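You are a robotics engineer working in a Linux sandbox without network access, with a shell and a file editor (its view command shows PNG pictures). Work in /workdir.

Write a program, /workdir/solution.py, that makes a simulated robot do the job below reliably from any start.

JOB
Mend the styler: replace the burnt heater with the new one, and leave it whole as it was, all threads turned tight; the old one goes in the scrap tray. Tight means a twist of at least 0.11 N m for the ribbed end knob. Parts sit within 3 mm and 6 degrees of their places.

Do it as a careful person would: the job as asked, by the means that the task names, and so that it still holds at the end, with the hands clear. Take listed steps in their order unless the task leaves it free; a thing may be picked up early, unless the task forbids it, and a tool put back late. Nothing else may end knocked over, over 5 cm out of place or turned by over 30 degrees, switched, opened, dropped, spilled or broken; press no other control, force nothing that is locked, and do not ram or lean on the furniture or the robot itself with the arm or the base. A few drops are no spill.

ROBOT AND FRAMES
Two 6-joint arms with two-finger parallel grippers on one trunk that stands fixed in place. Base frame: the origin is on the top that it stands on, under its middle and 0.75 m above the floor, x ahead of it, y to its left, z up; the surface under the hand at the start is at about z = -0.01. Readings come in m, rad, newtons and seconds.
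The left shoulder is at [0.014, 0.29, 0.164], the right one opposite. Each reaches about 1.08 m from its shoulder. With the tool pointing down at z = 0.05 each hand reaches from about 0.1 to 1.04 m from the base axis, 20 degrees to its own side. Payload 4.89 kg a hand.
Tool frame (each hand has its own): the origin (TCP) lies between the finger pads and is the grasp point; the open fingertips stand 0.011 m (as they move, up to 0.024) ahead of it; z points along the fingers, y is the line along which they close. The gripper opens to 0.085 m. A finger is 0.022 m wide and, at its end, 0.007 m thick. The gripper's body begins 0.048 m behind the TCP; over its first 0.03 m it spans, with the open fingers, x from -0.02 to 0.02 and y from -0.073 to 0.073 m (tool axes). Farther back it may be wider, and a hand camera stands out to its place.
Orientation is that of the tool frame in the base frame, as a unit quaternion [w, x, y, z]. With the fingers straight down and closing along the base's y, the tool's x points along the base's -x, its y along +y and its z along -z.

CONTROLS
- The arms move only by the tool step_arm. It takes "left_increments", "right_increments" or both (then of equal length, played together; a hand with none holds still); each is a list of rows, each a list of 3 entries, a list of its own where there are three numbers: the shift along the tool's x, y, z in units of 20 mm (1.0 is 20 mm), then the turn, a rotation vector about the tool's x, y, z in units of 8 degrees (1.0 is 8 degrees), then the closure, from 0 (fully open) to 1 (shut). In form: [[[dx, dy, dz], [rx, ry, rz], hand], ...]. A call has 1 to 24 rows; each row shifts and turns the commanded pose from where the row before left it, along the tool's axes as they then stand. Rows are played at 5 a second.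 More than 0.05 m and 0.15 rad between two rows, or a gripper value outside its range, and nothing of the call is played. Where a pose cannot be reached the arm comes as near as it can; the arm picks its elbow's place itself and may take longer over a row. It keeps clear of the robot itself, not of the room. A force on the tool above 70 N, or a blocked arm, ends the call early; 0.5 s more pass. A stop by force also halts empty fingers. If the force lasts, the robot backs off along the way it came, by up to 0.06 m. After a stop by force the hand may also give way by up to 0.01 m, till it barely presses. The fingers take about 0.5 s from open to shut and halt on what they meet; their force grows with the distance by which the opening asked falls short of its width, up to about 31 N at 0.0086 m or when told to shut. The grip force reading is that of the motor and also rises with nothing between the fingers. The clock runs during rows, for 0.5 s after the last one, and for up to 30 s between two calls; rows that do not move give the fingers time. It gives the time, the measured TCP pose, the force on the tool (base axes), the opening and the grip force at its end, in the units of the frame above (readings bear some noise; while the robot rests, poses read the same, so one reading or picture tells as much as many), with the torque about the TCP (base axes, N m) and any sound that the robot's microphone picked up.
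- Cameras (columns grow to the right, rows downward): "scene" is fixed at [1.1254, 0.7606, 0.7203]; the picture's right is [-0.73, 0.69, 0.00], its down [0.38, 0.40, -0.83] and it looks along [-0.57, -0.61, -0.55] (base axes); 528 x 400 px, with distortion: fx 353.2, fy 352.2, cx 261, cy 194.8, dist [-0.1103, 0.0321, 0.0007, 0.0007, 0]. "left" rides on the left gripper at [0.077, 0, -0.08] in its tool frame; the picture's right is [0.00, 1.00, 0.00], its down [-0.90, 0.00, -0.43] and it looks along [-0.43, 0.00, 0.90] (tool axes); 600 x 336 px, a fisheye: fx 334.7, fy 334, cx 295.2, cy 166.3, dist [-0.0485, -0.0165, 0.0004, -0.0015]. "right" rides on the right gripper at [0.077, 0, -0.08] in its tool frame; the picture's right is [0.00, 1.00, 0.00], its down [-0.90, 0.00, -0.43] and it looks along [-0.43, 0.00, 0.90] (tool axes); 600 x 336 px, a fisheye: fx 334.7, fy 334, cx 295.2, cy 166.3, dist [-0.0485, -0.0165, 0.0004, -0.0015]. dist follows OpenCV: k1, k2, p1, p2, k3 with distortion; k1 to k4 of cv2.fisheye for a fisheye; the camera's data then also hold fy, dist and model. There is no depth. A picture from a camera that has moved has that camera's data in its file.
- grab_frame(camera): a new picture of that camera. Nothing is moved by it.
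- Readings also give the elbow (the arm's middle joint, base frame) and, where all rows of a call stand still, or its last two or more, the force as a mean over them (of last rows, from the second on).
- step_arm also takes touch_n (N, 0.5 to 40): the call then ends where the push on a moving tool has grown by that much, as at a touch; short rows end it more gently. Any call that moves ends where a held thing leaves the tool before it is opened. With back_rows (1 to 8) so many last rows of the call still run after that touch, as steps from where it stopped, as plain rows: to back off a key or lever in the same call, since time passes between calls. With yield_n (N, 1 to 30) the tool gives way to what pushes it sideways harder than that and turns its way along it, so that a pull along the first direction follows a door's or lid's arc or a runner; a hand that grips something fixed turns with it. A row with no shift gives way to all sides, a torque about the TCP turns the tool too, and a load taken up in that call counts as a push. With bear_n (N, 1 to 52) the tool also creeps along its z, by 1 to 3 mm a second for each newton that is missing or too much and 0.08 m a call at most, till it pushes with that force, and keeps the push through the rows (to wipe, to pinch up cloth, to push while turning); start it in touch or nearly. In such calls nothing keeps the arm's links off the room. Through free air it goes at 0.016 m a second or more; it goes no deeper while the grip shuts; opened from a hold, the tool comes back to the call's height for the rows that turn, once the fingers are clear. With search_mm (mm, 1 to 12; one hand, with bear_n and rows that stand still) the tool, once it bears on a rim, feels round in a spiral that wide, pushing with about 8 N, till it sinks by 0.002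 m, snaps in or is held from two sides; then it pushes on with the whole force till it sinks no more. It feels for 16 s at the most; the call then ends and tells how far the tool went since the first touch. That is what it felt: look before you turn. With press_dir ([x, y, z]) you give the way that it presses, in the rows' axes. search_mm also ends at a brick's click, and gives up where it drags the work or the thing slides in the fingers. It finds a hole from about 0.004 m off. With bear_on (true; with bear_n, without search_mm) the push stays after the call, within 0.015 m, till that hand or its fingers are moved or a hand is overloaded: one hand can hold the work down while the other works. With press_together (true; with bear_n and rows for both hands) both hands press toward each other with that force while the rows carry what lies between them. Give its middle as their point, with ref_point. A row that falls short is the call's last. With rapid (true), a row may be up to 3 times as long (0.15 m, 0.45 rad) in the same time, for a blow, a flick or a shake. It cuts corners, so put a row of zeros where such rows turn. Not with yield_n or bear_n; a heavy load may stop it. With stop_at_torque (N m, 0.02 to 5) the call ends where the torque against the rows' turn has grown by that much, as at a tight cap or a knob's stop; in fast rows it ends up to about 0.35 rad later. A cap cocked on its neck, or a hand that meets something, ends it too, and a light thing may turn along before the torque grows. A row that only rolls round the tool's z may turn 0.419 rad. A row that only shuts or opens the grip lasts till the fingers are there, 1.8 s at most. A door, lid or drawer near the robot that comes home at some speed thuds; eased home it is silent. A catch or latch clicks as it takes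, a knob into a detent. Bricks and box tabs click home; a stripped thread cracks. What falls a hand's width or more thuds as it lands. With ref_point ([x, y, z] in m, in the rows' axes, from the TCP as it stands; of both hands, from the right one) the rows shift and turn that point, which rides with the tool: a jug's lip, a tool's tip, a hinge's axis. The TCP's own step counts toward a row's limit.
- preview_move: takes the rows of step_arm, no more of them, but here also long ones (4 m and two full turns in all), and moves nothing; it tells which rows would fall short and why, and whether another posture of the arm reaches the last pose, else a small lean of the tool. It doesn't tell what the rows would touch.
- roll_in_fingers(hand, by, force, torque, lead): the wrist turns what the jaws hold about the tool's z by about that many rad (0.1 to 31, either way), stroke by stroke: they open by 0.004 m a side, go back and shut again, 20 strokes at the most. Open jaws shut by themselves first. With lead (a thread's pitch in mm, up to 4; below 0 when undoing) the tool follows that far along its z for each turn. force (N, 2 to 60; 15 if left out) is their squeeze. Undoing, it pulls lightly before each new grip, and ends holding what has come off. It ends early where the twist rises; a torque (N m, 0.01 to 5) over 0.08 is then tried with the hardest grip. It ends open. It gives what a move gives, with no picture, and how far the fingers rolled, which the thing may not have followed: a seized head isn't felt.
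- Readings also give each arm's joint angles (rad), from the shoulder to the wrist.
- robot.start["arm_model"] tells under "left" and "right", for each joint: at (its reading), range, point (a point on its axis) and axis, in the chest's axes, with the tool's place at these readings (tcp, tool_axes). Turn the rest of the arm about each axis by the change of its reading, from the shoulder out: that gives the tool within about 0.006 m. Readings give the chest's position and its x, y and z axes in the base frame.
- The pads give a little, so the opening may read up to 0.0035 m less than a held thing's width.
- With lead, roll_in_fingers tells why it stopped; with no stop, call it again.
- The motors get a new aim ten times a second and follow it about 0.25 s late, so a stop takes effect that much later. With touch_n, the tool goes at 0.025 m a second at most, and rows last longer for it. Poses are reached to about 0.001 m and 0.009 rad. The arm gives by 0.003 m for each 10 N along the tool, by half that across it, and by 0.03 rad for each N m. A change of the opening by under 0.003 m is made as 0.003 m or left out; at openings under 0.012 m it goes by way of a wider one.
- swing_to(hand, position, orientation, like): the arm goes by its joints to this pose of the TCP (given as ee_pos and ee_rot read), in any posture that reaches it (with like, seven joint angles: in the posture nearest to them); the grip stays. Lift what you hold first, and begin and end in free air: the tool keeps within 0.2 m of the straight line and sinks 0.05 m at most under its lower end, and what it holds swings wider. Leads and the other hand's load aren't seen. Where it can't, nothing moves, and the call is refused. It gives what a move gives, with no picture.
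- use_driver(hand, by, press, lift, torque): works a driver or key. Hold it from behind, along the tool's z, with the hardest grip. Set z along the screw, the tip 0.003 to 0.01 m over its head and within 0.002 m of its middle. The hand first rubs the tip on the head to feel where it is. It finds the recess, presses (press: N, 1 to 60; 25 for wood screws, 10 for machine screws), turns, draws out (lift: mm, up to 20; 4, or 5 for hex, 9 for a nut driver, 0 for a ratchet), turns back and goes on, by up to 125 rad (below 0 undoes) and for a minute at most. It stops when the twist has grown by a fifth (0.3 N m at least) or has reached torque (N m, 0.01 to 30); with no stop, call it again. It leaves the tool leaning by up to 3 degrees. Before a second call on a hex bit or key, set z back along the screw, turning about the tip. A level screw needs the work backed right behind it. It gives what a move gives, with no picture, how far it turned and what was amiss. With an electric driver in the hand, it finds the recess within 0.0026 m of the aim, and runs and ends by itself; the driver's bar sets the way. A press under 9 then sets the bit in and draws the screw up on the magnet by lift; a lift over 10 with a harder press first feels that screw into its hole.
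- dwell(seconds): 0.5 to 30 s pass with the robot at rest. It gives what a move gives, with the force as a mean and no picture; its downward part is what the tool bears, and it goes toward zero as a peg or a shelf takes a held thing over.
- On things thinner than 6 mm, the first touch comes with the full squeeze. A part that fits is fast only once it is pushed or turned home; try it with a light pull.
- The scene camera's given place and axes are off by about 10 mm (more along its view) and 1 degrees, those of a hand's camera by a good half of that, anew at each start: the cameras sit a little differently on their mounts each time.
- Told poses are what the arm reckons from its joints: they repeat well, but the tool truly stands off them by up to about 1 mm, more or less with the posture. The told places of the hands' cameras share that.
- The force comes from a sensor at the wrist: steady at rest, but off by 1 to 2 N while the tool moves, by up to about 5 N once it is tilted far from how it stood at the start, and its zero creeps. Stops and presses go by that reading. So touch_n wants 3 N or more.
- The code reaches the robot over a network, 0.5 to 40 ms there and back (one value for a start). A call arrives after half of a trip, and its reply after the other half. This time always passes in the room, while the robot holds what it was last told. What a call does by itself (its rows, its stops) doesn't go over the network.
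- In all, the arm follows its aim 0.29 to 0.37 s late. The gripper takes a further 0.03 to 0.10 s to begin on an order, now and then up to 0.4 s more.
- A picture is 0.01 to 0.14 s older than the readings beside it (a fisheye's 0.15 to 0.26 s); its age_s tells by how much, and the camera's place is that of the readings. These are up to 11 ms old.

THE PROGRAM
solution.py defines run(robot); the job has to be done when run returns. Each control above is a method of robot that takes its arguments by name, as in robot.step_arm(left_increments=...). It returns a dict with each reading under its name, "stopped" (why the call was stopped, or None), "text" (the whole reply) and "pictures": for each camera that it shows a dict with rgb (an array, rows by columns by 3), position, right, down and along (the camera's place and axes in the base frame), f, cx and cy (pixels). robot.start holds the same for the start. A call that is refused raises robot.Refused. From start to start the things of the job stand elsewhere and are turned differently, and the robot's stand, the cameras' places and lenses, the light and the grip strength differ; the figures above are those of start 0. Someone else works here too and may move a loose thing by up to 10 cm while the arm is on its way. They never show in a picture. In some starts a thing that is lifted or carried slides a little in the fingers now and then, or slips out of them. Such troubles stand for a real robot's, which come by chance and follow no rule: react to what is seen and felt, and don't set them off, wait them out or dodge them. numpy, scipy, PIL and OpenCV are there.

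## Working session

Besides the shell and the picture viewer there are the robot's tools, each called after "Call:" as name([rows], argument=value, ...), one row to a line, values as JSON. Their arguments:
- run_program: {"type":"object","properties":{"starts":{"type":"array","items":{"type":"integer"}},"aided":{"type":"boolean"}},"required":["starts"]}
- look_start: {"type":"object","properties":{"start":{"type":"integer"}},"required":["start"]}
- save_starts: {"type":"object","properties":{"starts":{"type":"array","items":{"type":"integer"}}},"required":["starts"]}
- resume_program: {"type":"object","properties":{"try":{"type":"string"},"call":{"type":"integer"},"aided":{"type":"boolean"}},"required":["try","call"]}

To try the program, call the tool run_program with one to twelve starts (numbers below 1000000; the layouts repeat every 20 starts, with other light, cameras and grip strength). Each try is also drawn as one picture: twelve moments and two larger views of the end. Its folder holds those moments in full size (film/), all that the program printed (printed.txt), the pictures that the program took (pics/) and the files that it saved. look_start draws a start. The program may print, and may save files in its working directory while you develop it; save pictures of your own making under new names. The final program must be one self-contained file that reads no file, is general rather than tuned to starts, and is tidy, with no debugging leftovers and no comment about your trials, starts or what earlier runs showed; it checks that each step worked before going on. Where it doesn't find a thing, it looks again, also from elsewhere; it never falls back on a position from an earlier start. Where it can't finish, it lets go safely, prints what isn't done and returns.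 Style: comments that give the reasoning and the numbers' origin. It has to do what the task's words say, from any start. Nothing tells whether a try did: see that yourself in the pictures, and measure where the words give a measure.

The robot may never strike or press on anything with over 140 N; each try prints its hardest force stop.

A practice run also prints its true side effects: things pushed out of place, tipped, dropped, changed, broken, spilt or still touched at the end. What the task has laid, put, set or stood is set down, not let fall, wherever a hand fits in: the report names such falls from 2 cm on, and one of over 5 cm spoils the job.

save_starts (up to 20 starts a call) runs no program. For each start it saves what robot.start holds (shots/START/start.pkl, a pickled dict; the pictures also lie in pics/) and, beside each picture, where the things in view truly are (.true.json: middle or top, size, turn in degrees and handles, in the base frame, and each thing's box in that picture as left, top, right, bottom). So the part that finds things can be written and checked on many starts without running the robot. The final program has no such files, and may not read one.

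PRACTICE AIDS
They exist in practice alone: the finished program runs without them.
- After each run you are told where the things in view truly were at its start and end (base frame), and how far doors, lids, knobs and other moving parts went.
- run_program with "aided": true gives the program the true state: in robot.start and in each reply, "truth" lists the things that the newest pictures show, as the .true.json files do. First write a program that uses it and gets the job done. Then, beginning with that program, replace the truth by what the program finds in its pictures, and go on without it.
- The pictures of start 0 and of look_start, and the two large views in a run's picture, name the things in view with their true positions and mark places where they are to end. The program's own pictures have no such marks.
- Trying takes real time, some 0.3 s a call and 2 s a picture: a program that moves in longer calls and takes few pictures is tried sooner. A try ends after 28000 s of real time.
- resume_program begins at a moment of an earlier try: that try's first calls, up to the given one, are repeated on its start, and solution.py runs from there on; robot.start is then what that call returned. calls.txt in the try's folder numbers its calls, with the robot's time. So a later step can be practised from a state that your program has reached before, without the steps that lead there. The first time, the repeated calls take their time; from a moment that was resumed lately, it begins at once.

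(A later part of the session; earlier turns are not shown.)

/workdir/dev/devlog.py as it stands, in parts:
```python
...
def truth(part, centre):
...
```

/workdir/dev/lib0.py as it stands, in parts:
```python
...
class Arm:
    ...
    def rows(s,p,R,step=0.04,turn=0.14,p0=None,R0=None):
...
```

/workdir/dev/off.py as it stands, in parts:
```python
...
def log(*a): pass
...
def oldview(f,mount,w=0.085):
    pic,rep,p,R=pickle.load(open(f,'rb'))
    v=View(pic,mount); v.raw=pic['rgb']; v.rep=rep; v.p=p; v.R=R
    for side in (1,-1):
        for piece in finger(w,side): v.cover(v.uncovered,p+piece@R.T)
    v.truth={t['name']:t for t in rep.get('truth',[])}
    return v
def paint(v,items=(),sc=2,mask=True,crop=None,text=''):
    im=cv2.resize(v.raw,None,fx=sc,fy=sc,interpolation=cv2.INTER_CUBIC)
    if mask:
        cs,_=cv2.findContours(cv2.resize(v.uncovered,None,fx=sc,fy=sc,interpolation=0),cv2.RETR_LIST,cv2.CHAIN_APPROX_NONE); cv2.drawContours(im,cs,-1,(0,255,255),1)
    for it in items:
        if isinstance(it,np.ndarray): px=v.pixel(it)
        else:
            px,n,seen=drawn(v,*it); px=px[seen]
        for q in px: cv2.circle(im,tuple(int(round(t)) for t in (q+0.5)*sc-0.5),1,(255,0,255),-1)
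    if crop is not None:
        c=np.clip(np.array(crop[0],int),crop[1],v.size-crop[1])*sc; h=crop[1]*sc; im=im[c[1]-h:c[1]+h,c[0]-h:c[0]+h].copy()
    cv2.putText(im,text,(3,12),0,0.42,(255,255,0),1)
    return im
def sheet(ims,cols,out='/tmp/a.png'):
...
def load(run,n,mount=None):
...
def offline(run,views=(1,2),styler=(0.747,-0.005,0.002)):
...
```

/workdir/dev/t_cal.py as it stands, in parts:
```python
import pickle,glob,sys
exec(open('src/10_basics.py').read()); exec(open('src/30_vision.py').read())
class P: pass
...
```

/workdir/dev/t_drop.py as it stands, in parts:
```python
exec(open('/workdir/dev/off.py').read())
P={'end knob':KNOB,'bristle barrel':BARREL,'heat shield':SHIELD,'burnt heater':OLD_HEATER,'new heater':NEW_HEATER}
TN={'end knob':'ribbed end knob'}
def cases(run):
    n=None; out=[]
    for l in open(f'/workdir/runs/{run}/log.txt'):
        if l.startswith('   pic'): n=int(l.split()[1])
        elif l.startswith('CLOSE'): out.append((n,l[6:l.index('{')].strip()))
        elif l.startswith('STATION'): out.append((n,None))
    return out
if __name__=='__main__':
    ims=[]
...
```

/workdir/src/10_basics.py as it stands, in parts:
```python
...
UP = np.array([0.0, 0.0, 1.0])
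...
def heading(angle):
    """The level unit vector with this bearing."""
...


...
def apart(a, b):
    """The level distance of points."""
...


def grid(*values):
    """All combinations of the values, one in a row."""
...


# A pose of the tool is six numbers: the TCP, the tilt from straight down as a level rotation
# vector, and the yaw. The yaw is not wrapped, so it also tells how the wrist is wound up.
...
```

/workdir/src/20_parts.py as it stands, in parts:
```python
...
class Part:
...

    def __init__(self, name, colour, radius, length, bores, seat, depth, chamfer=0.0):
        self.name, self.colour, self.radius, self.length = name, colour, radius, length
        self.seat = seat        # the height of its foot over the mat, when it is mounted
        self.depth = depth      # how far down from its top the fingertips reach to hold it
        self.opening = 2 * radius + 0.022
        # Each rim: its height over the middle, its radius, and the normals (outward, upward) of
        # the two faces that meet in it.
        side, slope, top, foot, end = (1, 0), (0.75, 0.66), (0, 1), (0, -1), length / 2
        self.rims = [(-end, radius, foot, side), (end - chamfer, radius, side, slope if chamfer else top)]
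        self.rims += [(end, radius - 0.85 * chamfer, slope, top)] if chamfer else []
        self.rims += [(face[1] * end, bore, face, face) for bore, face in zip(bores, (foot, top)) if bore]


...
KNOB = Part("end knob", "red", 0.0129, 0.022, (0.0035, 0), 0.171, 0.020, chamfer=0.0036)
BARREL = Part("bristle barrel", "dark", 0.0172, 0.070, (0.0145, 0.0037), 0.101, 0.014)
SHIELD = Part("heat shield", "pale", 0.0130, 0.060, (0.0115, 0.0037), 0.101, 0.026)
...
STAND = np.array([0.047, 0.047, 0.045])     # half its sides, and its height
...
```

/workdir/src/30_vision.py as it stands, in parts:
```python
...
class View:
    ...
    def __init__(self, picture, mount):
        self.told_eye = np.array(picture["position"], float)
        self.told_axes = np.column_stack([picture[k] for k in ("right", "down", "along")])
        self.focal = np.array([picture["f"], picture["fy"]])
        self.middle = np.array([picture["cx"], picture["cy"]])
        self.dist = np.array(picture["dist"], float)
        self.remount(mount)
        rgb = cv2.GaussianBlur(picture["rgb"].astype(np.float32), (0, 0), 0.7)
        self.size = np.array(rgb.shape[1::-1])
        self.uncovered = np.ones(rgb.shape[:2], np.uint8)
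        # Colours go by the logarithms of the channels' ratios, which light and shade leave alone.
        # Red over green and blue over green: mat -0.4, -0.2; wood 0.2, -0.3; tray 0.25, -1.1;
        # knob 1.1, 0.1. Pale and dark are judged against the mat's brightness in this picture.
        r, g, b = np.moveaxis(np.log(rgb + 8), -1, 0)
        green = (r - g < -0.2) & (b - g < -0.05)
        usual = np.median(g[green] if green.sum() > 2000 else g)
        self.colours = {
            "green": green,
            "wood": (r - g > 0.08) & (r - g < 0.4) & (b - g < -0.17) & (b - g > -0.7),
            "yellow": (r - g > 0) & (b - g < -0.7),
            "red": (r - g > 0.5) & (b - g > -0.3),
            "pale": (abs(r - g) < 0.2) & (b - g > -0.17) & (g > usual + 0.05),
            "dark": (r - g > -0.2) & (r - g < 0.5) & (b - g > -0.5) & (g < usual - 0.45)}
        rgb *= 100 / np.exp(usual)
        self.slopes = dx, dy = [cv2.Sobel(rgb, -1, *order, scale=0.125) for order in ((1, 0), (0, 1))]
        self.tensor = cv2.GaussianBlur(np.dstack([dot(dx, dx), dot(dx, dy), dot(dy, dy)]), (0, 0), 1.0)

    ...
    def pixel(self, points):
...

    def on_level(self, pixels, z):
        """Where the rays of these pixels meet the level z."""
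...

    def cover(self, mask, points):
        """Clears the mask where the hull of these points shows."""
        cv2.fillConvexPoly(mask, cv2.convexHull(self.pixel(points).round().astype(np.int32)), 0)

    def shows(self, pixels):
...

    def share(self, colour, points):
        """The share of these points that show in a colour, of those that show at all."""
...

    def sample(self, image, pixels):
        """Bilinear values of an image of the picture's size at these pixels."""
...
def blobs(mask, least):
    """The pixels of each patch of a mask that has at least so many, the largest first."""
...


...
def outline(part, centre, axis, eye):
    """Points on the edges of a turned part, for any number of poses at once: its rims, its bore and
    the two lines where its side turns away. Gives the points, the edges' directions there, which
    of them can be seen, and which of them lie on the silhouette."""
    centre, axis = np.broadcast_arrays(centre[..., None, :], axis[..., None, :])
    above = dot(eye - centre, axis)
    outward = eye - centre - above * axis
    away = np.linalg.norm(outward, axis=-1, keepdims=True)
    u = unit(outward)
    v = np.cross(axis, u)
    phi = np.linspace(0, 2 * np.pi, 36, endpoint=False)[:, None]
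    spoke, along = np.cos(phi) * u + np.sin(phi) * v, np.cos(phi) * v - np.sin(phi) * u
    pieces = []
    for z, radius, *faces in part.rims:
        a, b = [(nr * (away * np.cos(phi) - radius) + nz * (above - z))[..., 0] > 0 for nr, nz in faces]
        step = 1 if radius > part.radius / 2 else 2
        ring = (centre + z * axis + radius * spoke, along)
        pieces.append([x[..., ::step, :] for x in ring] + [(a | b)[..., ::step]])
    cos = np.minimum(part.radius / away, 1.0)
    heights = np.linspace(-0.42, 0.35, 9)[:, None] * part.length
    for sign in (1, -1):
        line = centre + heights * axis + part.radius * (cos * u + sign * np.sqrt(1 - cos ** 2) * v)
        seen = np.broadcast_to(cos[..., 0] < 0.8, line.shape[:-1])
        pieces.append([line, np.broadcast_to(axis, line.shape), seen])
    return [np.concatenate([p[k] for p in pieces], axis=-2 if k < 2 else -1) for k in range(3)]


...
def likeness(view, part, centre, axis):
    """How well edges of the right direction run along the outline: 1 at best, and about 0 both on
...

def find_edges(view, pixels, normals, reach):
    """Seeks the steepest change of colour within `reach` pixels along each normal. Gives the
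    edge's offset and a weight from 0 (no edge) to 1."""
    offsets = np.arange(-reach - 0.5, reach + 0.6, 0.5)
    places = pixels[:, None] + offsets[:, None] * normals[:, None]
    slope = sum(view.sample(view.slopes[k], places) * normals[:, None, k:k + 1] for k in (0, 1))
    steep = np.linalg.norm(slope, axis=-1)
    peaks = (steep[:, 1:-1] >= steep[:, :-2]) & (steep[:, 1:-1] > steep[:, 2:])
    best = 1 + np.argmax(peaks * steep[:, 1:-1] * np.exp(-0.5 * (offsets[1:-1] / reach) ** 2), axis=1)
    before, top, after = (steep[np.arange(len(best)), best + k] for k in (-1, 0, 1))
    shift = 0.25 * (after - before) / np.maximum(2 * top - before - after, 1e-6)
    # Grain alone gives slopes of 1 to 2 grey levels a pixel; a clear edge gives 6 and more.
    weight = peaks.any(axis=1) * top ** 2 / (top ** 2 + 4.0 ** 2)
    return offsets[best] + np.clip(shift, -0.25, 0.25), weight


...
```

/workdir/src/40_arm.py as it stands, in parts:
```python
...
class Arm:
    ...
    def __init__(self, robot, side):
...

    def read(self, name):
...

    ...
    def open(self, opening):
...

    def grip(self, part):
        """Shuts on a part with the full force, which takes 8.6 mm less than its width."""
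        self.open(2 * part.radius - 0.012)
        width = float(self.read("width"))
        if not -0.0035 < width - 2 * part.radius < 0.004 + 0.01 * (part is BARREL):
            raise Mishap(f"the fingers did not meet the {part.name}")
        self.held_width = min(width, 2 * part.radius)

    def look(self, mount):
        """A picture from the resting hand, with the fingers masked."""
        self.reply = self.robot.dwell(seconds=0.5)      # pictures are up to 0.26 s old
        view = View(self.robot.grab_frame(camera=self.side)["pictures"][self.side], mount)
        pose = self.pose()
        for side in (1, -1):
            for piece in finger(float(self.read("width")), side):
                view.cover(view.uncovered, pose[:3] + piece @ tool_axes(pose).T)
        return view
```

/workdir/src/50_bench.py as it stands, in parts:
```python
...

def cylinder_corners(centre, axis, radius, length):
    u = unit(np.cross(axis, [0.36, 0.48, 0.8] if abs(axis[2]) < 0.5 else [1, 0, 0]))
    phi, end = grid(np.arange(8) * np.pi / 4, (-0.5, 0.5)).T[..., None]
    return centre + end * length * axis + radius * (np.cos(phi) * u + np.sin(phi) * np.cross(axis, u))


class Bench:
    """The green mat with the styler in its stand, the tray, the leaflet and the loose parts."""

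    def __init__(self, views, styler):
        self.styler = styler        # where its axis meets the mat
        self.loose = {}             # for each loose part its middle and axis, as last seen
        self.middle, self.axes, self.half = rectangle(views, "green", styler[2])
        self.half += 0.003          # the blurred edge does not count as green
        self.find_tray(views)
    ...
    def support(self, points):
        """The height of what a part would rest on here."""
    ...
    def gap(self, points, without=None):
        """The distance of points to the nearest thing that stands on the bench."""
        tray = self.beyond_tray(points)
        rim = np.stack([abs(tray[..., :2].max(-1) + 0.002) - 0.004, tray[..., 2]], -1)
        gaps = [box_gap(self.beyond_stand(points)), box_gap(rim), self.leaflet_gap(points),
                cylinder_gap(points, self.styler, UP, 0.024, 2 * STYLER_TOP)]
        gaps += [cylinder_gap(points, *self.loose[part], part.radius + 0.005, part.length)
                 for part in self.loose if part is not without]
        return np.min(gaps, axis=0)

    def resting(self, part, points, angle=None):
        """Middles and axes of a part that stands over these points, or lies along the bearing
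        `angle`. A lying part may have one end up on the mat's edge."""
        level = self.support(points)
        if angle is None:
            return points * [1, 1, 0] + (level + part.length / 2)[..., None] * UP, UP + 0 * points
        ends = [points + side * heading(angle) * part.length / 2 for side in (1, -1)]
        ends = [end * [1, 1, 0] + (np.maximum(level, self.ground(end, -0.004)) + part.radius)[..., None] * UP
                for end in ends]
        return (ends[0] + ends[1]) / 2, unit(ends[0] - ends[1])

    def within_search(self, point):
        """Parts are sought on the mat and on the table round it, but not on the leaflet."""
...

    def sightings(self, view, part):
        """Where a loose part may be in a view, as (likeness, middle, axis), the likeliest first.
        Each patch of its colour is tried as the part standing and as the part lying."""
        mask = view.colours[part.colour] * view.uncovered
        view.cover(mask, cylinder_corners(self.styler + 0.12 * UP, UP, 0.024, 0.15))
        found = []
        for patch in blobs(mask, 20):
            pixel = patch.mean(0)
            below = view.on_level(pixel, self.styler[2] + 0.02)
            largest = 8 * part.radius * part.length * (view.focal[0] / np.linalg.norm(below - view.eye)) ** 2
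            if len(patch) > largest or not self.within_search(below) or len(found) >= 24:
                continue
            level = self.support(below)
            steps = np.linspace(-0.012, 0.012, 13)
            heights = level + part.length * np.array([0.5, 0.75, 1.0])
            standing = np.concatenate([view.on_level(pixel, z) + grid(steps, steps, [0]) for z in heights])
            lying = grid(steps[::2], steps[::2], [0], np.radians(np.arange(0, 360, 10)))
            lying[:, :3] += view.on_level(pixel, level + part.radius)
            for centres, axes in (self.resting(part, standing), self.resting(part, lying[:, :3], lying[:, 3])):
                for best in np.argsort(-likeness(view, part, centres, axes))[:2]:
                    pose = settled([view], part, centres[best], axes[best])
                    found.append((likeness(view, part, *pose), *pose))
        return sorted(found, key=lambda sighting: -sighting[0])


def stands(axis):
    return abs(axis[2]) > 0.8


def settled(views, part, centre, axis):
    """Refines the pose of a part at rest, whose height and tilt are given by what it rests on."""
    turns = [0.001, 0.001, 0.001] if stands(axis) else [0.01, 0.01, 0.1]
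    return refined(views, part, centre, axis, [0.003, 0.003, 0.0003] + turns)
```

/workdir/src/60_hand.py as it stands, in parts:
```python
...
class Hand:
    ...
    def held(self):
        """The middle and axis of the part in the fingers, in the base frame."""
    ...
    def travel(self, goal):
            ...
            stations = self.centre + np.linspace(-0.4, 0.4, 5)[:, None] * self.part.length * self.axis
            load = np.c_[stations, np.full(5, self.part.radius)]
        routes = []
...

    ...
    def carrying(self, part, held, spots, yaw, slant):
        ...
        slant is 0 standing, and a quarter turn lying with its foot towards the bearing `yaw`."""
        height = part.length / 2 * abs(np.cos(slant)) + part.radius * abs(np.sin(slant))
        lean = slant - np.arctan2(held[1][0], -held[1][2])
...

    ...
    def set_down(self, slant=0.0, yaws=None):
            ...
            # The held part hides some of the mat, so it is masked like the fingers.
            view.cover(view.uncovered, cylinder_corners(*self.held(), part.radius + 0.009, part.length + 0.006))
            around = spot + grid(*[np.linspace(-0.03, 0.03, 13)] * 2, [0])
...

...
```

View /tmp/a.png

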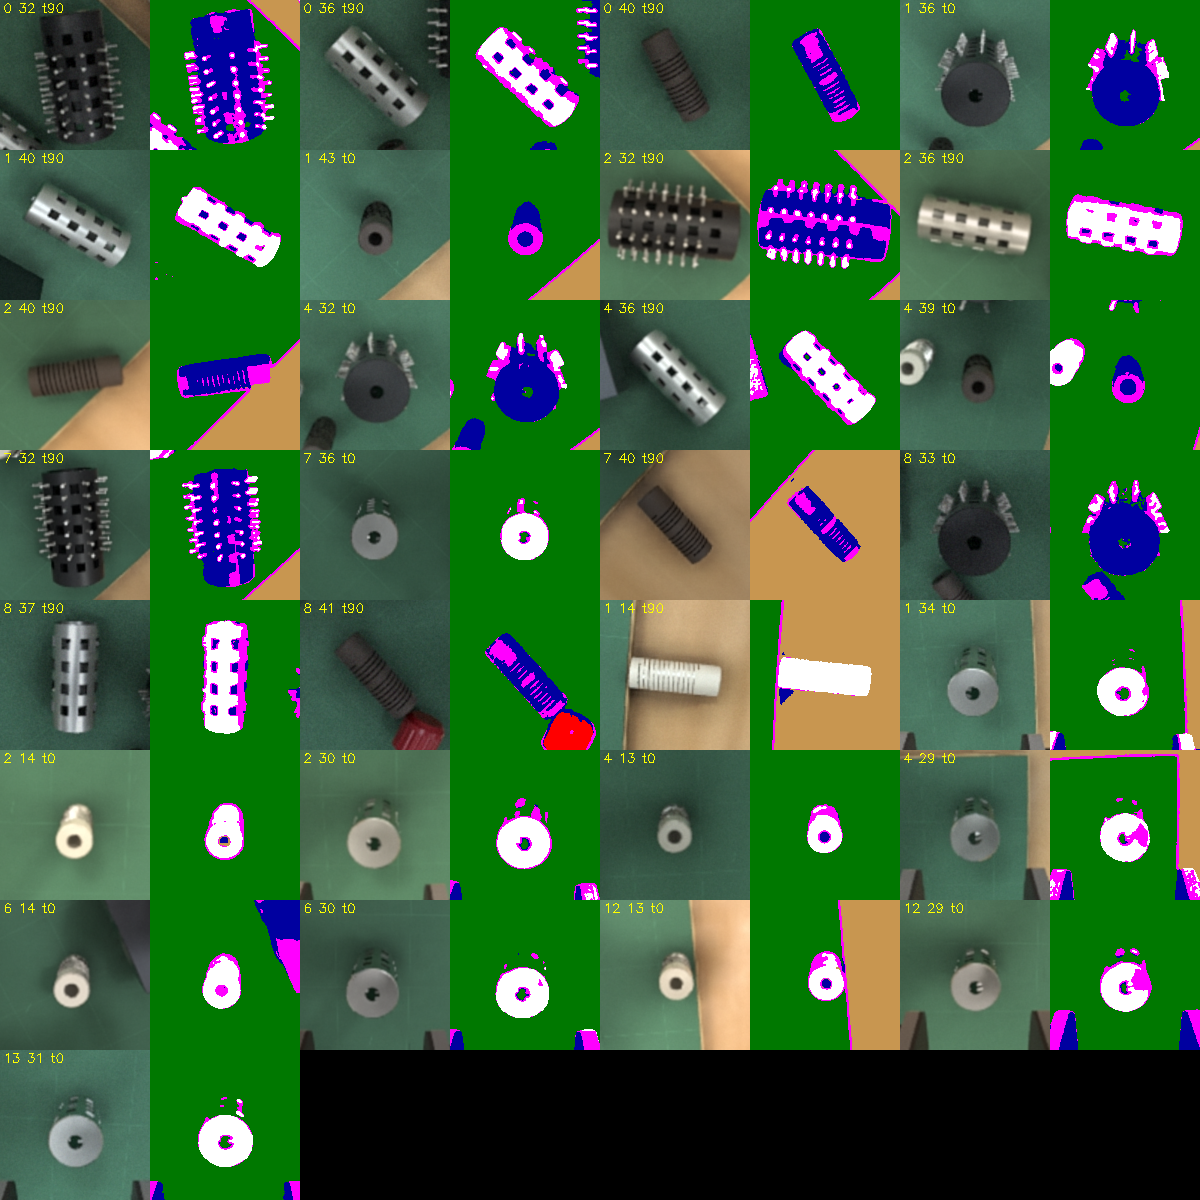

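```bash
cd /workdir; cat > /tmp/c1.py <<'E'
exec(open('/workdir/dev/t_drop.py').read().split("if __name__")[0])
first=True
for d in sorted(glob.glob('/workdir/runs/01[123]_start*')):
    run=os.path.basename(d); n=None; rows={}
    for l in open(d+'/log.txt'):
        if l.startswith('   pic'): n=int(l.split()[1])
        elif l.startswith('  inspect') or l.startswith('CLOSE'):
            v=load(run,n); rgb=cv2.GaussianBlur(v.raw.astype(np.float32),(0,0),0.7); r,g,b=np.moveaxis(np.log(rgb+8),-1,0)
            F=np.dstack([r-g,b-g,g]); m=np.median(F[v.colours['green']],0)
            rows.setdefault('mat',[]).append(m)
            if v.colours['wood'].sum()>3000: rows.setdefault('wood',[]).append(np.median(F[v.colours['wood']],0)-m)
            for name,part in P.items():
                t=v.truth.get(TN.get(name,name))
                if first and t and t['tilt']>80: print(t); first=False
                if not t or t['centre'][2]>0.05 or t['centre'][0]>0.92: continue
                c=np.array(t['centre'])
                pts=c+(part.length/2*UP+0.65*part.radius*heading(np.arange(12)*np.pi/6) if t['tilt']<10 else 0.4*part.radius*heading(np.arange(12)*np.pi/6))
                px=v.pixel(pts)
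                if v.shows(px).all() and np.linalg.norm(px.mean(0)-v.middle)<120: rows.setdefault(name,[]).append(np.median(v.sample(F,px),0)-m)
    print(run[2:].replace('_start','/').ljust(5),' | '.join(f"{k[:5]} "+' '.join(f'{x:5.2f}' for x in np.median(rows[k],0)) if k in rows else ' '*23 for k in ('mat','wood','new heater','heat shield','burnt heater','bristle barrel')))
E
python3 /tmp/c1.py
```

```text
1/0                           |                         |                         |                         |                         |                        
{'name': 'new heater', 'centre': [0.604, 0.116, -0.001], 'size': [0.018, 0.017, 0.052], 'yaw': 180.0, 'tilt': 90, 'foot_top_z': [-0.014, 0.011]}
1/1   mat -0.42 -0.18  4.85 | wood  0.58 -0.11  0.27 | new h  0.40  0.14  0.63 |                         |                         |                        
1/3   mat -0.39 -0.23  4.72 | wood  0.59 -0.12  0.31 | new h  0.40  0.14  0.72 | heat   0.38  0.17  0.22 |                         | brist  0.38  0.22 -0.69
1/5   mat -0.42 -0.15  4.75 | wood  0.58 -0.10  0.40 | new h  0.40  0.12  0.73 | heat   0.38  0.18  0.24 |                         | brist  0.38  0.21 -0.57
2/0   mat -0.39 -0.20  4.53 | wood  0.58 -0.11  0.38 | new h  0.40  0.14  0.73 | heat   0.36  0.15  0.18 | burnt  0.46  0.14 -0.44 | brist  0.37  0.20 -0.73
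2/1   mat -0.41 -0.18  4.74 | wood  0.58 -0.11  0.32 | new h  0.40  0.14  0.69 | heat   0.37  0.16  0.51 | burnt  0.45  0.15 -0.22 | brist  0.37  0.21 -0.59
2/2   mat -0.33 -0.27  4.78 | wood  0.57 -0.09  0.35 | new h  0.39  0.16  0.67 | heat   0.37  0.16  0.40 | burnt  0.46  0.14 -0.56 | brist  0.38  0.19 -0.60
2/4   mat -0.41 -0.19  4.62 | wood  0.57 -0.11  0.41 | new h  0.40  0.12  0.66 | heat   0.38  0.17  0.45 | burnt  0.44  0.15 -0.27 | brist  0.37  0.22 -0.65
2/7   mat -0.39 -0.19  4.62 | wood  0.58 -0.12  0.34 | new h  0.40  0.12  0.60 | heat   0.37  0.17  0.31 | burnt  0.48  0.12 -0.55 | brist  0.38  0.20 -0.51
2/8   mat -0.40 -0.16  4.53 | wood  0.58 -0.12  0.35 | new h  0.40  0.12  0.59 | heat   0.37  0.17  0.29 | burnt  0.45  0.14 -0.49 | brist  0.37  0.21 -0.78
3/1   mat -0.41 -0.18  4.75 | wood  0.58 -0.11  0.29 | new h  0.40  0.13  0.62 | heat   0.37  0.17  0.16 |                         | brist  0.37  0.22 -0.49
3/12  mat -0.34 -0.24  4.90 | wood  0.57 -0.10  0.27 | new h  0.40  0.13  0.49 | heat   0.38  0.18  0.26 |                         | brist  0.37  0.22 -0.69
3/13  mat -0.43 -0.17  4.74 | wood  0.59 -0.12  0.25 | new h  0.41  0.13  0.71 | heat   0.38  0.18  0.34 |                         | brist  0.37  0.21 -0.59
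3/14  mat -0.42 -0.16  4.78 | wood  0.58 -0.10  0.37 | new h  0.40  0.12  0.46 | heat   0.37  0.17  0.05 |                         | brist  0.38  0.22 -0.59
3/15  mat -0.41 -0.16  4.68 | wood  0.59 -0.12  0.33 | new h  0.40  0.13  0.80 | heat   0.37  0.17  0.17 |                         | brist  0.38  0.21 -0.58
3/16  mat -0.41 -0.20  4.82 | wood  0.59 -0.11  0.33 | new h  0.40  0.13  0.62 | heat   0.38  0.18  0.24 |                         | brist  0.38  0.22 -0.57
3/17  mat -0.39 -0.20  4.60 | wood  0.58 -0.12  0.36 | new h  0.41  0.12  0.62 | heat   0.37  0.18  0.21 |                         | brist  0.37  0.23 -0.56
3/18  mat -0.36 -0.19  4.88 | wood  0.58 -0.12  0.31 | new h  0.40  0.13  0.57 | heat   0.36  0.19  0.20 |                         | brist  0.37  0.22 -0.57
3/19  mat -0.42 -0.17  4.79 | wood  0.58 -0.08  0.40 | new h  0.40  0.13  0.66 | heat   0.37  0.18  0.17 |                         | brist  0.37  0.21 -0.62
3/2   mat -0.34 -0.27  4.80 | wood  0.57 -0.10  0.28 | new h  0.38  0.14  0.66 | heat   0.38  0.18  0.29 |                         | brist  0.37  0.22 -0.62
3/4   mat -0.41 -0.19  4.61 | wood  0.58 -0.12  0.44 | new h  0.41  0.12  0.52 | heat   0.37  0.17  0.17 |                         | brist  0.37  0.21 -0.51
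3/6   mat -0.36 -0.20  4.62 | wood  0.58 -0.12  0.38 | new h  0.40  0.13  0.80 | heat   0.37  0.17  0.25 |                         | brist  0.38  0.22 -0.71
```

```bash
cd /workdir; cat > /tmp/c2.py <<'E'
exec(open('/workdir/dev/t_drop.py').read().split("if __name__")[0])
for s in (0,1,2,4,8):
    d=f'/workdir/runs/012_start{s}'; out=[]
    for f in sorted(glob.glob(d+'/w*.pkl')):
        pic,tr,rep=pickle.load(open(f,'rb'))
        for t in tr or []:
            if t['name']=='heat shield' and t['tilt']>60: out.append((round(rep['clock']),)+tuple(int(x*1000) for x in t['centre'])+(int(t['yaw']),))
    print(s,out[:3],out[4::3])
ims=[]
for s in (0,1,2,4,8):
    run=f'012_start{s}'
    for n,name in cases(run):
        if name=='heat shield':
            v=load(run,n); t=v.truth.get(name)
            if t: ims.append(paint(v,[],sc=2,mask=False,crop=(v.pixel(np.array(t['centre'])),75),text=f"{s} {n} yaw {t['yaw']}"))
sheet(ims[:16],4)
E
python3 /tmp/c2.py
```

```text
0 [(207, 595, -106, 15, 94), (210, 595, -106, 15, 94), (232, 595, -106, 15, 94)] [(238, 595, -106, 15, 94), (254, 595, -106, 15, 94), (269, 595, -106, 15, 94), (284, 595, -106, 15, 94), (300, 595, -106, 15, 94), (317, 662, -112, 15, 93), (330, 662, -112, 15, 93)]
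1 [(228, 711, -104, 15, -88), (249, 711, -104, 15, -88), (251, 711, -104, 15, -88)] [(260, 711, -104, 15, -88), (276, 711, -104, 15, -88), (293, 711, -104, 15, -88), (305, 711, -104, 15, -88), (320, 711, -104, 15, -88), (332, 711, -104, 15, -88)]
2 [(205, 600, -138, 15, -55), (208, 600, -138, 15, -55), (232, 600, -138, 15, -55)] [(237, 600, -138, 15, -55), (254, 600, -138, 15, -55), (270, 600, -138, 15, -55), (282, 600, -138, 15, -55), (297, 600, -138, 15, -55), (313, 600, -138, 15, -55), (330, 600, -138, 15, -55)]
4 [(196, 701, -182, 15, 118), (199, 701, -182, 15, 118), (220, 701, -182, 15, 118)] [(225, 701, -182, 15, 118), (241, 701, -182, 15, 118), (255, 701, -182, 15, 118), (271, 701, -182, 15, 118), (287, 701, -182, 15, 118), (302, 701, -182, 15, 118), (318, 701, -182, 15, 118)]
8 [(202, 602, -67, 15, -130), (205, 602, -67, 15, -130), (226, 602, -67, 15, -130)] [(232, 602, -67, 15, -130), (248, 602, -67, 15, -130), (263, 602, -67, 15, -130), (277, 602, -67, 15, -130), (293, 602, -67, 15, -130), (310, 602, -67, 15, -130), (323, 602, -67, 15, -130)]
```

View /tmp/a.png

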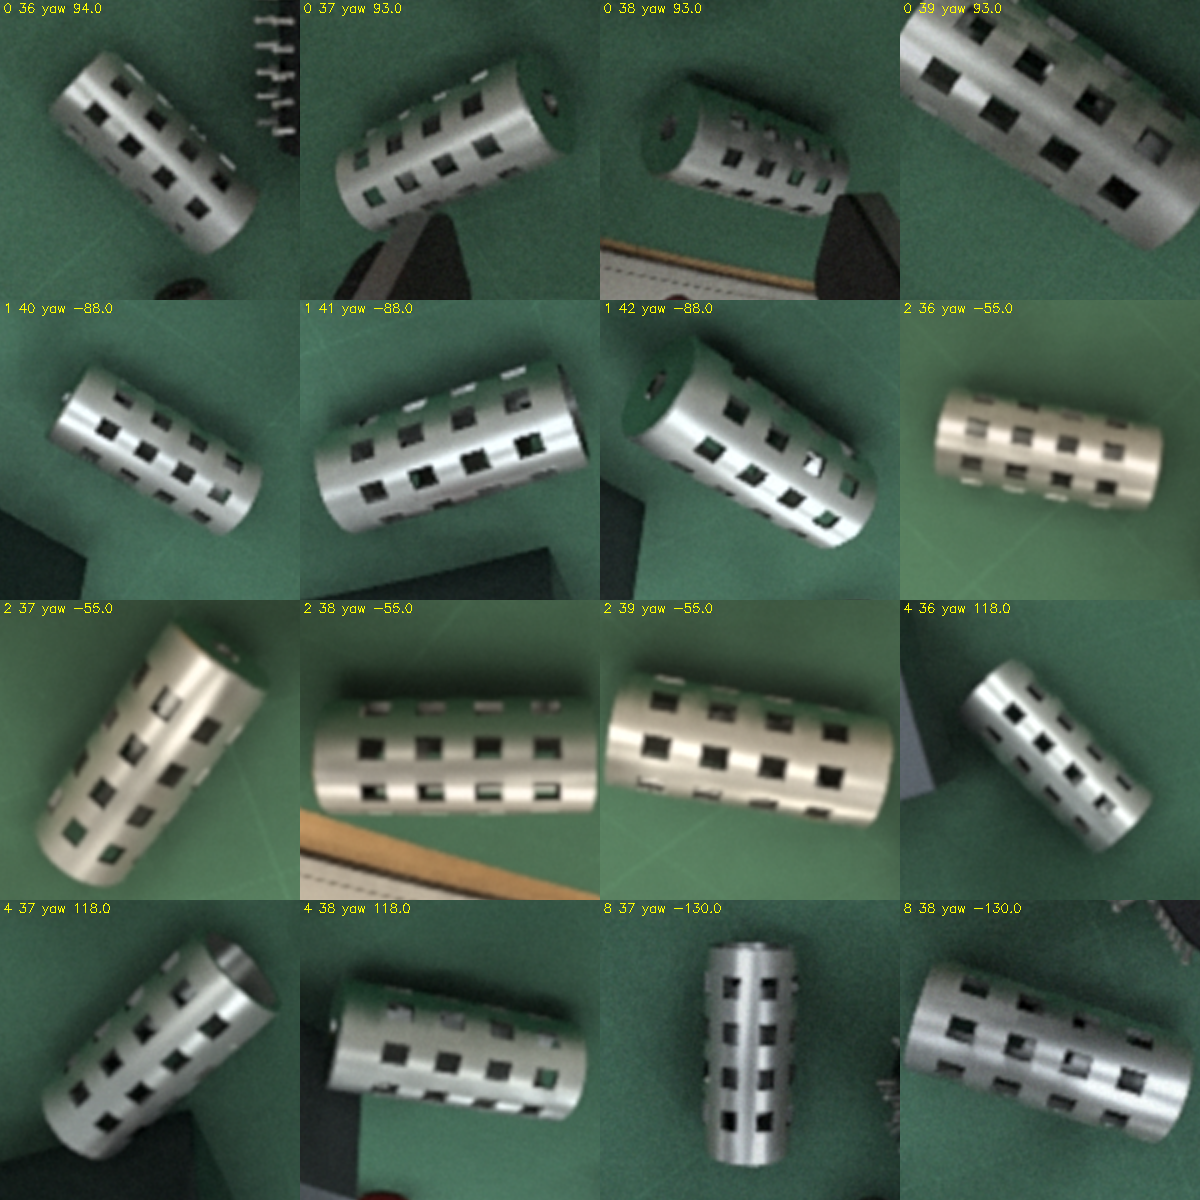

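```bash
cd /workdir; cp -r src /tmp/src_before; python3 - <<'E'
p='src/20_parts.py'; s=open(p).read()
s=s.replace('''    def __init__(self, name, colour, radius, length, bores, seat, depth, chamfer=0.0):
        self.name, self.colour, self.radius, self.length = name, colour, radius, length
''','''    def __init__(self, name, colour, radius, length, bores, seat, depth, chamfer=0.0, bristles=0.0):
        self.name, self.colour, self.radius, self.length = name, colour, radius, length
        self.girth = radius + bristles      # how high its axis is when it lies
''')
s=s.replace("self.opening = 2 * radius + 0.022","self.opening = 2 * self.girth + 0.022")
s=s.replace("(0.0145, 0.0037), 0.101, 0.014)","(0.0145, 0.0037), 0.101, 0.014, bristles=0.0048)")
open(p,'w').write(s)

p='src/30_vision.py'; s=open(p).read()
a=s.index("        # Colours go by the logarithms"); b=s.index("        self.slopes = ")
s=s[:a]+'''        # Colours go by the logarithms of red over green, of blue over green and of green, each
        # against the mat's in this picture, which takes out the light and the camera's cast. Then
        # wood reads (0.58, -0.1, 0.3), the tray (0.65, -0.9), the knob (1.5, 0.3), and the other
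        # parts (0.4, 0.17) with a third value of 0.1 to 0.8 if pale and -0.2 to -0.8 if dark.
        r, g, b = np.moveaxis(np.log(rgb + 8), -1, 0)
        tones = np.dstack([r - g, b - g, g])
        mat = tones[(r - g < -0.2) & (b - g < -0.05)]
        mat = np.median(mat, axis=0) if len(mat) > 2000 else np.array([-0.4, -0.2, np.median(g) - 0.3])
        redness, blueness, brightness = np.moveaxis(tones - mat, -1, 0)
        green, red = redness < 0.19, (redness > 0.9) & (blueness > -0.1)
        ground = green | (blueness < 0.02) & ~red
        self.colours = {
            "ground": ground,
            "green": green,
            "wood": ground & ~green & (blueness > -0.5),
            "yellow": ground & ~green & (blueness < -0.5),
            "red": red,
            "pale": ~ground & ~red & (brightness > -0.1),
            "dark": ~ground & ~red & (brightness < -0.1)}
        rgb *= 100 / np.exp(mat[2])
'''+s[b:]
s=s.replace('''    def cover(self, mask, points):
        """Clears the mask where the hull of these points shows."""
        cv2.fillConvexPoly(mask, cv2.convexHull(self.pixel(points).round().astype(np.int32)), 0)
''','''    def silhouette(self, points):
        """The mask of where the hull of these points shows."""
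        mask = np.zeros(self.size[::-1], np.uint8)
        return cv2.fillConvexPoly(mask, cv2.convexHull(self.pixel(points).round().astype(np.int32)), 1) > 0

    def cover(self, points):
        """Leaves the hull of these points out of all judgements."""
        self.uncovered &= ~self.silhouette(points)
''')
s=s.replace("self.uncovered = np.ones(rgb.shape[:2], np.uint8)","self.uncovered = np.ones(rgb.shape[:2], bool)")
s=s.replace('''    """Points on the edges of a turned part, for any number of poses at once: its rims, its bore and
    the two lines where its side turns away. Gives the points, the edges' directions there, which
    of them can be seen, and which of them lie on the silhouette."""''','''    """Points on the edges of a turned part, for any number of poses at once: its rims, its bore and
    the two lines where its side turns away. Gives the points, the edges' directions there, and
    which of them can be seen from the eye."""''')
s=s.replace('''def find_edges(''','''def colour_fit(view, part, centre, axis):
    """The share of a part's upper face that shows its colour, where two thirds count as all, for
    the windows and bristles. The sides are left out: those of the shield mirror the mat."""
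    if stands(axis):
        face = part.length / 2 * UP + 0.65 * part.radius * heading(np.arange(24) * np.pi / 12)
    else:
        along, across = grid(np.linspace(-0.4, 0.4, 12), (-0.4, 0, 0.4)).T[..., None]
        face = along * part.length * axis + part.radius * (across * np.cross(axis, UP) + 0.8 * UP)
    return min(1.5 * view.share(part.colour, centre + face), 1.0)


def match(view, part, centre, axis):
    """How sure it is that a loose part shows here: by its edges, its colour and the ground round it."""
    inner, outer = (view.silhouette(cylinder_corners(centre, axis, part.girth + more, part.length + 2 * more))
                    for more in (0.003, 0.008))
    around = view.colours["ground"][outer & ~inner & view.uncovered]
    free = min(1.3 * around.sum() / max(len(around), 1), 1.0)
    return likeness(view, part, centre, axis) * colour_fit(view, part, centre, axis) * free


def find_edges(''')
open(p,'w').write(s)

p='src/50_bench.py'; s=open(p).read()
a=s.index("def cylinder_corners"); b=s.index("class Bench")
cc=s[a:b]; s=s[:a]+s[b:]
s=s.replace('''def stands(axis):
    return abs(axis[2]) > 0.8


''','')
s=s.replace("np.maximum(level, self.ground(end, -0.004)) + part.radius)","np.maximum(level, self.ground(end, -0.004)) + part.girth)")
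s=s.replace("part.radius + 0.005, part.length)","part.girth + 0.003, part.length)")
a=s.index("    def sightings"); b=s.index("def settled")
s=s[:a]+'''    def sightings(self, view, part):
        """Where a loose part may be in a view, as (match, middle, axis), the likeliest first. Each
        patch of its colour is tried as the part standing and as the part lying."""
        view.cover(cylinder_corners(self.styler + 0.12 * UP, UP, 0.026, 0.15))
        if part is not KNOB:    # the stand is as grey as these parts
            view.cover(self.styler + grid((-1, 1), (-1, 1), (0, 1)) * (STAND + 0.002) @ self.axes.T)
        mask = cv2.morphologyEx((view.colours[part.colour] & view.uncovered).astype(np.uint8), cv2.MORPH_CLOSE, np.ones((3, 3)))
        found = []
        for patch in blobs(cv2.morphologyEx(mask, cv2.MORPH_OPEN, np.ones((3, 3))), 20):
            below = view.on_level(patch.mean(0), self.styler[2] + 0.02)
            side = 2 * part.radius * part.length * (view.focal[0] / np.linalg.norm(below - view.eye)) ** 2
            if 0.06 < len(patch) / side < 6 and self.within_search(below) and len(found) < 24:
                # A patch that is too large for the part may be two things that touch.
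                order = np.argsort(patch @ np.linalg.eigh(np.cov(patch.T))[1][:, 1])
                for piece in [patch] + np.array_split(patch[order], 3) * (len(patch) > 1.5 * side):
                    found += self.fits(view, part, piece.mean(0))
        return sorted(found, key=lambda sighting: -sighting[0])

    def fits(self, view, part, pixel):
        """The best poses of a part, standing and lying, that shows within 12 mm of a pixel."""
        level = self.support(view.on_level(pixel, self.styler[2] + part.girth))
        steps = np.linspace(-0.012, 0.012, 13)
        heights = level + part.length * np.array([0.5, 0.75, 1.0])
        standing = np.concatenate([view.on_level(pixel, z) + grid(steps, steps, [0]) for z in heights])
        lying = grid(steps[::2], steps[::2], [0], np.radians(np.arange(0, 360, 10)))
        lying[:, :3] += view.on_level(pixel, level + part.girth)
        found = []
        for centres, axes in (self.resting(part, standing), self.resting(part, lying[:, :3], lying[:, 3])):
            for best in np.argsort(-likeness(view, part, centres, axes))[:2]:
                pose = settled([view], part, centres[best], axes[best])
                found.append((match(view, part, *pose), *pose))
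        return found


'''+s[b:]
open(p,'w').write(s)

p='src/10_basics.py'; s=open(p).read()
s=s.replace('''# A pose of the tool is six''','''def stands(axis):
    return abs(axis[2]) > 0.8


'''+cc.replace("np.arange(8) * np.pi / 4","np.arange(16) * np.pi / 8")+'''# A pose of the tool is six''')
open(p,'w').write(s)

p='src/40_arm.py'; s=open(p).read()
s=s.replace("view.cover(view.uncovered, pose","view.cover(pose")
s=s.replace('''        if not -0.0035 < width - 2 * part.radius < 0.004 + 0.01 * (part is BARREL):''','''        if not 2 * part.radius - 0.0035 < width < 2 * part.girth + 0.004:''')
open(p,'w').write(s)
p='src/60_hand.py'; s=open(p).read()
s=s.replace("view.cover(view.uncovered, cylinder_corners(*self.held(), part.radius + 0.009,","view.cover(cylinder_corners(*self.held(), part.girth + 0.004,")
s=s.replace("part.length / 2 * abs(np.cos(slant)) + part.radius * abs(np.sin(slant))","part.length / 2 * abs(np.cos(slant)) + part.girth * abs(np.sin(slant))")
s=s.replace("np.full(5, self.part.radius)","np.full(5, self.part.girth)")
open(p,'w').write(s)
p='dev/off.py'; s=open(p).read()
s=s.replace("v.cover(v.uncovered,","v.cover(").replace("cv2.resize(v.uncovered,","cv2.resize(v.uncovered.astype(np.uint8),")
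open(p,'w').write(s)
E
cat > dev/t_match.py <<'E'
exec(open('/workdir/dev/t_drop.py').read().split("if __name__")[0])
import time, multiprocessing as mp
def pics(run,keys=('  inspect','CLOSE','STATION','  sighting')):
    n=None; out=[]
    for l in open(f'/workdir/runs/{run}/log.txt'):
        if l.startswith('   pic'): n=int(l.split()[1])
        elif l.startswith(keys) and n not in [o[0] for o in out]: out.append((n,l))
    return out
def styler_of(run):
    for l in open(f'/workdir/runs/{run}/log.txt'):
        if l.startswith('calibrated'):
            x=np.array(re.findall(r'\[([^\]]*)\]',l)[2].split(),float); return x-0.182*UP
def work(run):
    H=offline(run,styler=styler_of(run)); B=H.bench; rows=[]
    for n,l in pics(run):
        for name,part in P.items():
            if not (name in l or l.startswith('STATION')): continue
            v=load(run,n); t=v.truth.get(TN.get(name,name)); t0=time.time()
            S=B.sightings(v,part); dt=time.time()-t0
            c=np.array(t['centre']) if t else None
            loose=t is not None and c[2]<0.09 and apart(c,B.styler)>0.01
            good=[s for s in S if loose and np.linalg.norm(s[1]-c)<0.006 and stands(s[2])==(abs(t['tilt']-90)>45)]
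            near=[s for s in S if loose and np.linalg.norm(s[1]-c)<0.04 and stands(s[2])!=(abs(t['tilt']-90)>45)]
            far=[s for s in S if not loose or np.linalg.norm(s[1]-c)>=0.04]
            f=lambda L:round(float(L[0][0]),2) if L else 0
            rows.append(dict(run=run,n=n,name=name,kind=l.split()[0],tilt=t['tilt'] if loose else None,good=f(good),near=f(near),far=f(far),farat=far[0][1:] if far else None,
                 err=((good[0][1]-c)*1e3).round(1) if good else None,dt=dt,shown=bool(loose and v.shows(v.pixel(c))),c=c))
    return rows
if __name__=='__main__':
    runs=[os.path.basename(d) for pat in sys.argv[1:] for d in sorted(glob.glob('/workdir/runs/'+pat))]
    rows=sum(mp.Pool(2).map(work,runs,1),[]); pickle.dump(rows,open('/tmp/rows.pkl','wb'))
    for name in P:
        for st in (True,False):
            for kind in (('inspect','CLOSE'),('STATION','sighting')):
                R=[r for r in rows if r['name']==name and r['tilt'] is not None and (abs(r['tilt']-90)>45)==st and r['kind'] in kind and r['shown']]
                if R: print(name.ljust(15),'stand' if st else 'lie  ',kind[0].ljust(8),len(R),'good',np.percentile([r['good'] for r in R],[0,10,50]).round(2),'near',np.percentile([r['near'] for r in R],[50,90,100]).round(2),'wrong',sum(r['near']>r['good'] for r in R),'maxerr',np.max([abs(r['err']) for r in R if r['err'] is not None] or [0],0))
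        R=[r for r in rows if r['name']==name]
        print('   far',np.percentile([r['far'] for r in R],[50,90,97,100]).round(2),'time',np.percentile([r['dt'] for r in R],[50,100]).round(1))
E
export OMP_NUM_THREADS=1 OPENBLAS_NUM_THREADS=1; time python3 dev/t_match.py '012_start*' '013_start*'
```

```text
multiprocessing.pool.RemoteTraceback: 
"""
Traceback (most recent call last):
  File "/workdir/dev/t_match.py", line 19, in work
    S=B.sightings(v,part); dt=time.time()-t0
  File "<string>", line 105, in sightings
TypeError: can't multiply sequence by non-int of type 'numpy.bool'
"""

The above exception was the direct cause of the following exception:

Traceback (most recent call last):
  File "/workdir/dev/t_match.py", line 31, in <module>
    rows=sum(mp.Pool(2).map(work,runs,1),[]); pickle.dump(rows,open('/tmp/rows.pkl','wb'))
             ~~~~~~~~~~~~~~^^^^^^^^^^^^^
TypeError: can't multiply sequence by non-int of type 'numpy.bool'

real	0m2.135s
user	0m2.686s
sys	0m0.566s
```

```bash
cd /workdir; python3 - <<'E'
p='src/50_bench.py'; s=open(p).read()
s=s.replace('''                for piece in [patch] + np.array_split(patch[order], 3) * (len(patch) > 1.5 * side):
''','''                thirds = np.array_split(patch[order], 3) if len(patch) > 1.5 * side else []
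                for piece in [patch] + thirds:
''')
open(p,'w').write(s)
E
export OMP_NUM_THREADS=1 OPENBLAS_NUM_THREADS=1; time python3 dev/t_match.py '012_start*' '013_start*'
```

```text
end knob        stand inspect  24 good [0.25 0.66 0.73] near [0.48 0.52 0.64] wrong 0 maxerr [2.7 3.2 0.8]
end knob        stand STATION  16 good [0.   0.36 0.8 ] near [0.56 0.59 0.6 ] wrong 1 maxerr [4.  3.7 0.8]
end knob        lie   inspect  12 good [0.48 0.49 0.62] near [0.46 0.51 0.57] wrong 1 maxerr [2.3 1.9 0.6]
end knob        lie   STATION  14 good [0.45 0.52 0.62] near [0.64 0.68 0.73] wrong 9 maxerr [4.2 3.7 0.6]
   far [0. 0. 0. 0.] time [0.3 0.5]
bristle barrel  stand inspect  40 good [0.   0.43 0.51] near [0.28 0.35 0.42] wrong 1 maxerr [1.9 1.7 0.8]
bristle barrel  stand STATION  15 good [0.42 0.47 0.52] near [0.28 0.34 0.42] wrong 0 maxerr [4.1 1.9 0.9]
bristle barrel  lie   inspect  18 good [0.   0.   0.54] near [0.17 0.2  0.22] wrong 3 maxerr [2.4 1.6 0.8]
bristle barrel  lie   STATION  15 good [0.   0.33 0.47] near [0.17 0.25 0.26] wrong 1 maxerr [3.6 3.9 0.8]
   far [0.08 0.18 0.25 0.63] time [0.6 1.7]
heat shield     stand inspect  17 good [0.6  0.61 0.66] near [0.27 0.29 0.32] wrong 0 maxerr [1.6 1.4 0.9]
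heat shield     stand STATION  6 good [0.65 0.67 0.7 ] near [0.26 0.29 0.3 ] wrong 0 maxerr [3.1 1.7 0.7]
heat shield     lie   inspect  18 good [0.41 0.47 0.55] near [0.04 0.2  0.27] wrong 0 maxerr [3.1 5.  0.8]
heat shield     lie   STATION  25 good [0.   0.26 0.39] near [0.18 0.28 0.32] wrong 2 maxerr [3.  5.9 0.8]
   far [0.31 0.51 0.57 0.82] time [0.7 2. ]
burnt heater    stand inspect  8 good [0.28 0.59 0.78] near [0.26 0.35 0.41] wrong 0 maxerr [1.2 0.8 0.5]
burnt heater    stand STATION  8 good [0.39 0.57 0.67] near [0.22 0.29 0.33] wrong 0 maxerr [2.5 1.5 0.3]
burnt heater    lie   inspect  16 good [0.   0.   0.46] near [0.18 0.28 0.32] wrong 4 maxerr [1.6 2.5 0.7]
burnt heater    lie   STATION  16 good [0.   0.34 0.56] near [0.23 0.36 0.38] wrong 1 maxerr [3.5 2.5 0.6]
   far [0.29 0.38 0.41 0.47] time [1.5 1.9]
new heater      stand inspect  30 good [0.83 0.87 0.9 ] near [0.24 0.28 0.3 ] wrong 0 maxerr [1.2 1.6 0.9]
new heater      stand STATION  44 good [0.58 0.71 0.79] near [0.22 0.31 0.75] wrong 0 maxerr [4.7 2.5 0.9]
new heater      lie   inspect  2 good [0.69 0.69 0.7 ] near [0.2  0.22 0.22] wrong 0 maxerr [0.4 0.8 0.4]
new heater      lie   STATION  2 good [0.56 0.56 0.56] near [0.22 0.23 0.23] wrong 0 maxerr [1.2 1.5 0.4]
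   far [0.2  0.47 0.51 0.56] time [0.6 1.9]
real	2m23.591s
user	4m20.702s
sys	0m16.705s
```

```bash
cd /workdir; cat > dev/t_bad.py <<'E'
exec(open('/workdir/dev/t_drop.py').read().split("if __name__")[0])
rows=pickle.load(open('/tmp/rows.pkl','rb')); ims=[]
lo,hi=float(sys.argv[1]),float(sys.argv[2])
for r in rows:
    if r['shown'] and r['good']<lo:
        v=load(r['run'],r['n']); ims.append(paint(v,[r['c'][None]],sc=1,crop=(v.pixel(r['c']),75),text=f"{r['run'][2:].replace('_start','/')} {r['n']} {r['name'][:5]} {r['good']}"))
k=len(ims); ims=ims[:24]
for r in sorted(rows,key=lambda r:-r['far'])[:200]:
    if r['far']>hi and len(ims)<56 and sum(1 for q in rows if q['far']>r['far'] and q['name']==r['name'])<9:
        v=load(r['run'],r['n']); ims.append(paint(v,[(P[r['name']],*r['farat'])],sc=1,crop=(v.pixel(r['farat'][0]),75),text=f"F{r['run'][2:].replace('_start','/')} {r['n']} {r['name'][:4]} {r['far']}"))
print(k,len(ims)); sheet(ims,8)
E
python3 dev/t_bad.py 0.35 0.3
```

```text
22 52
```

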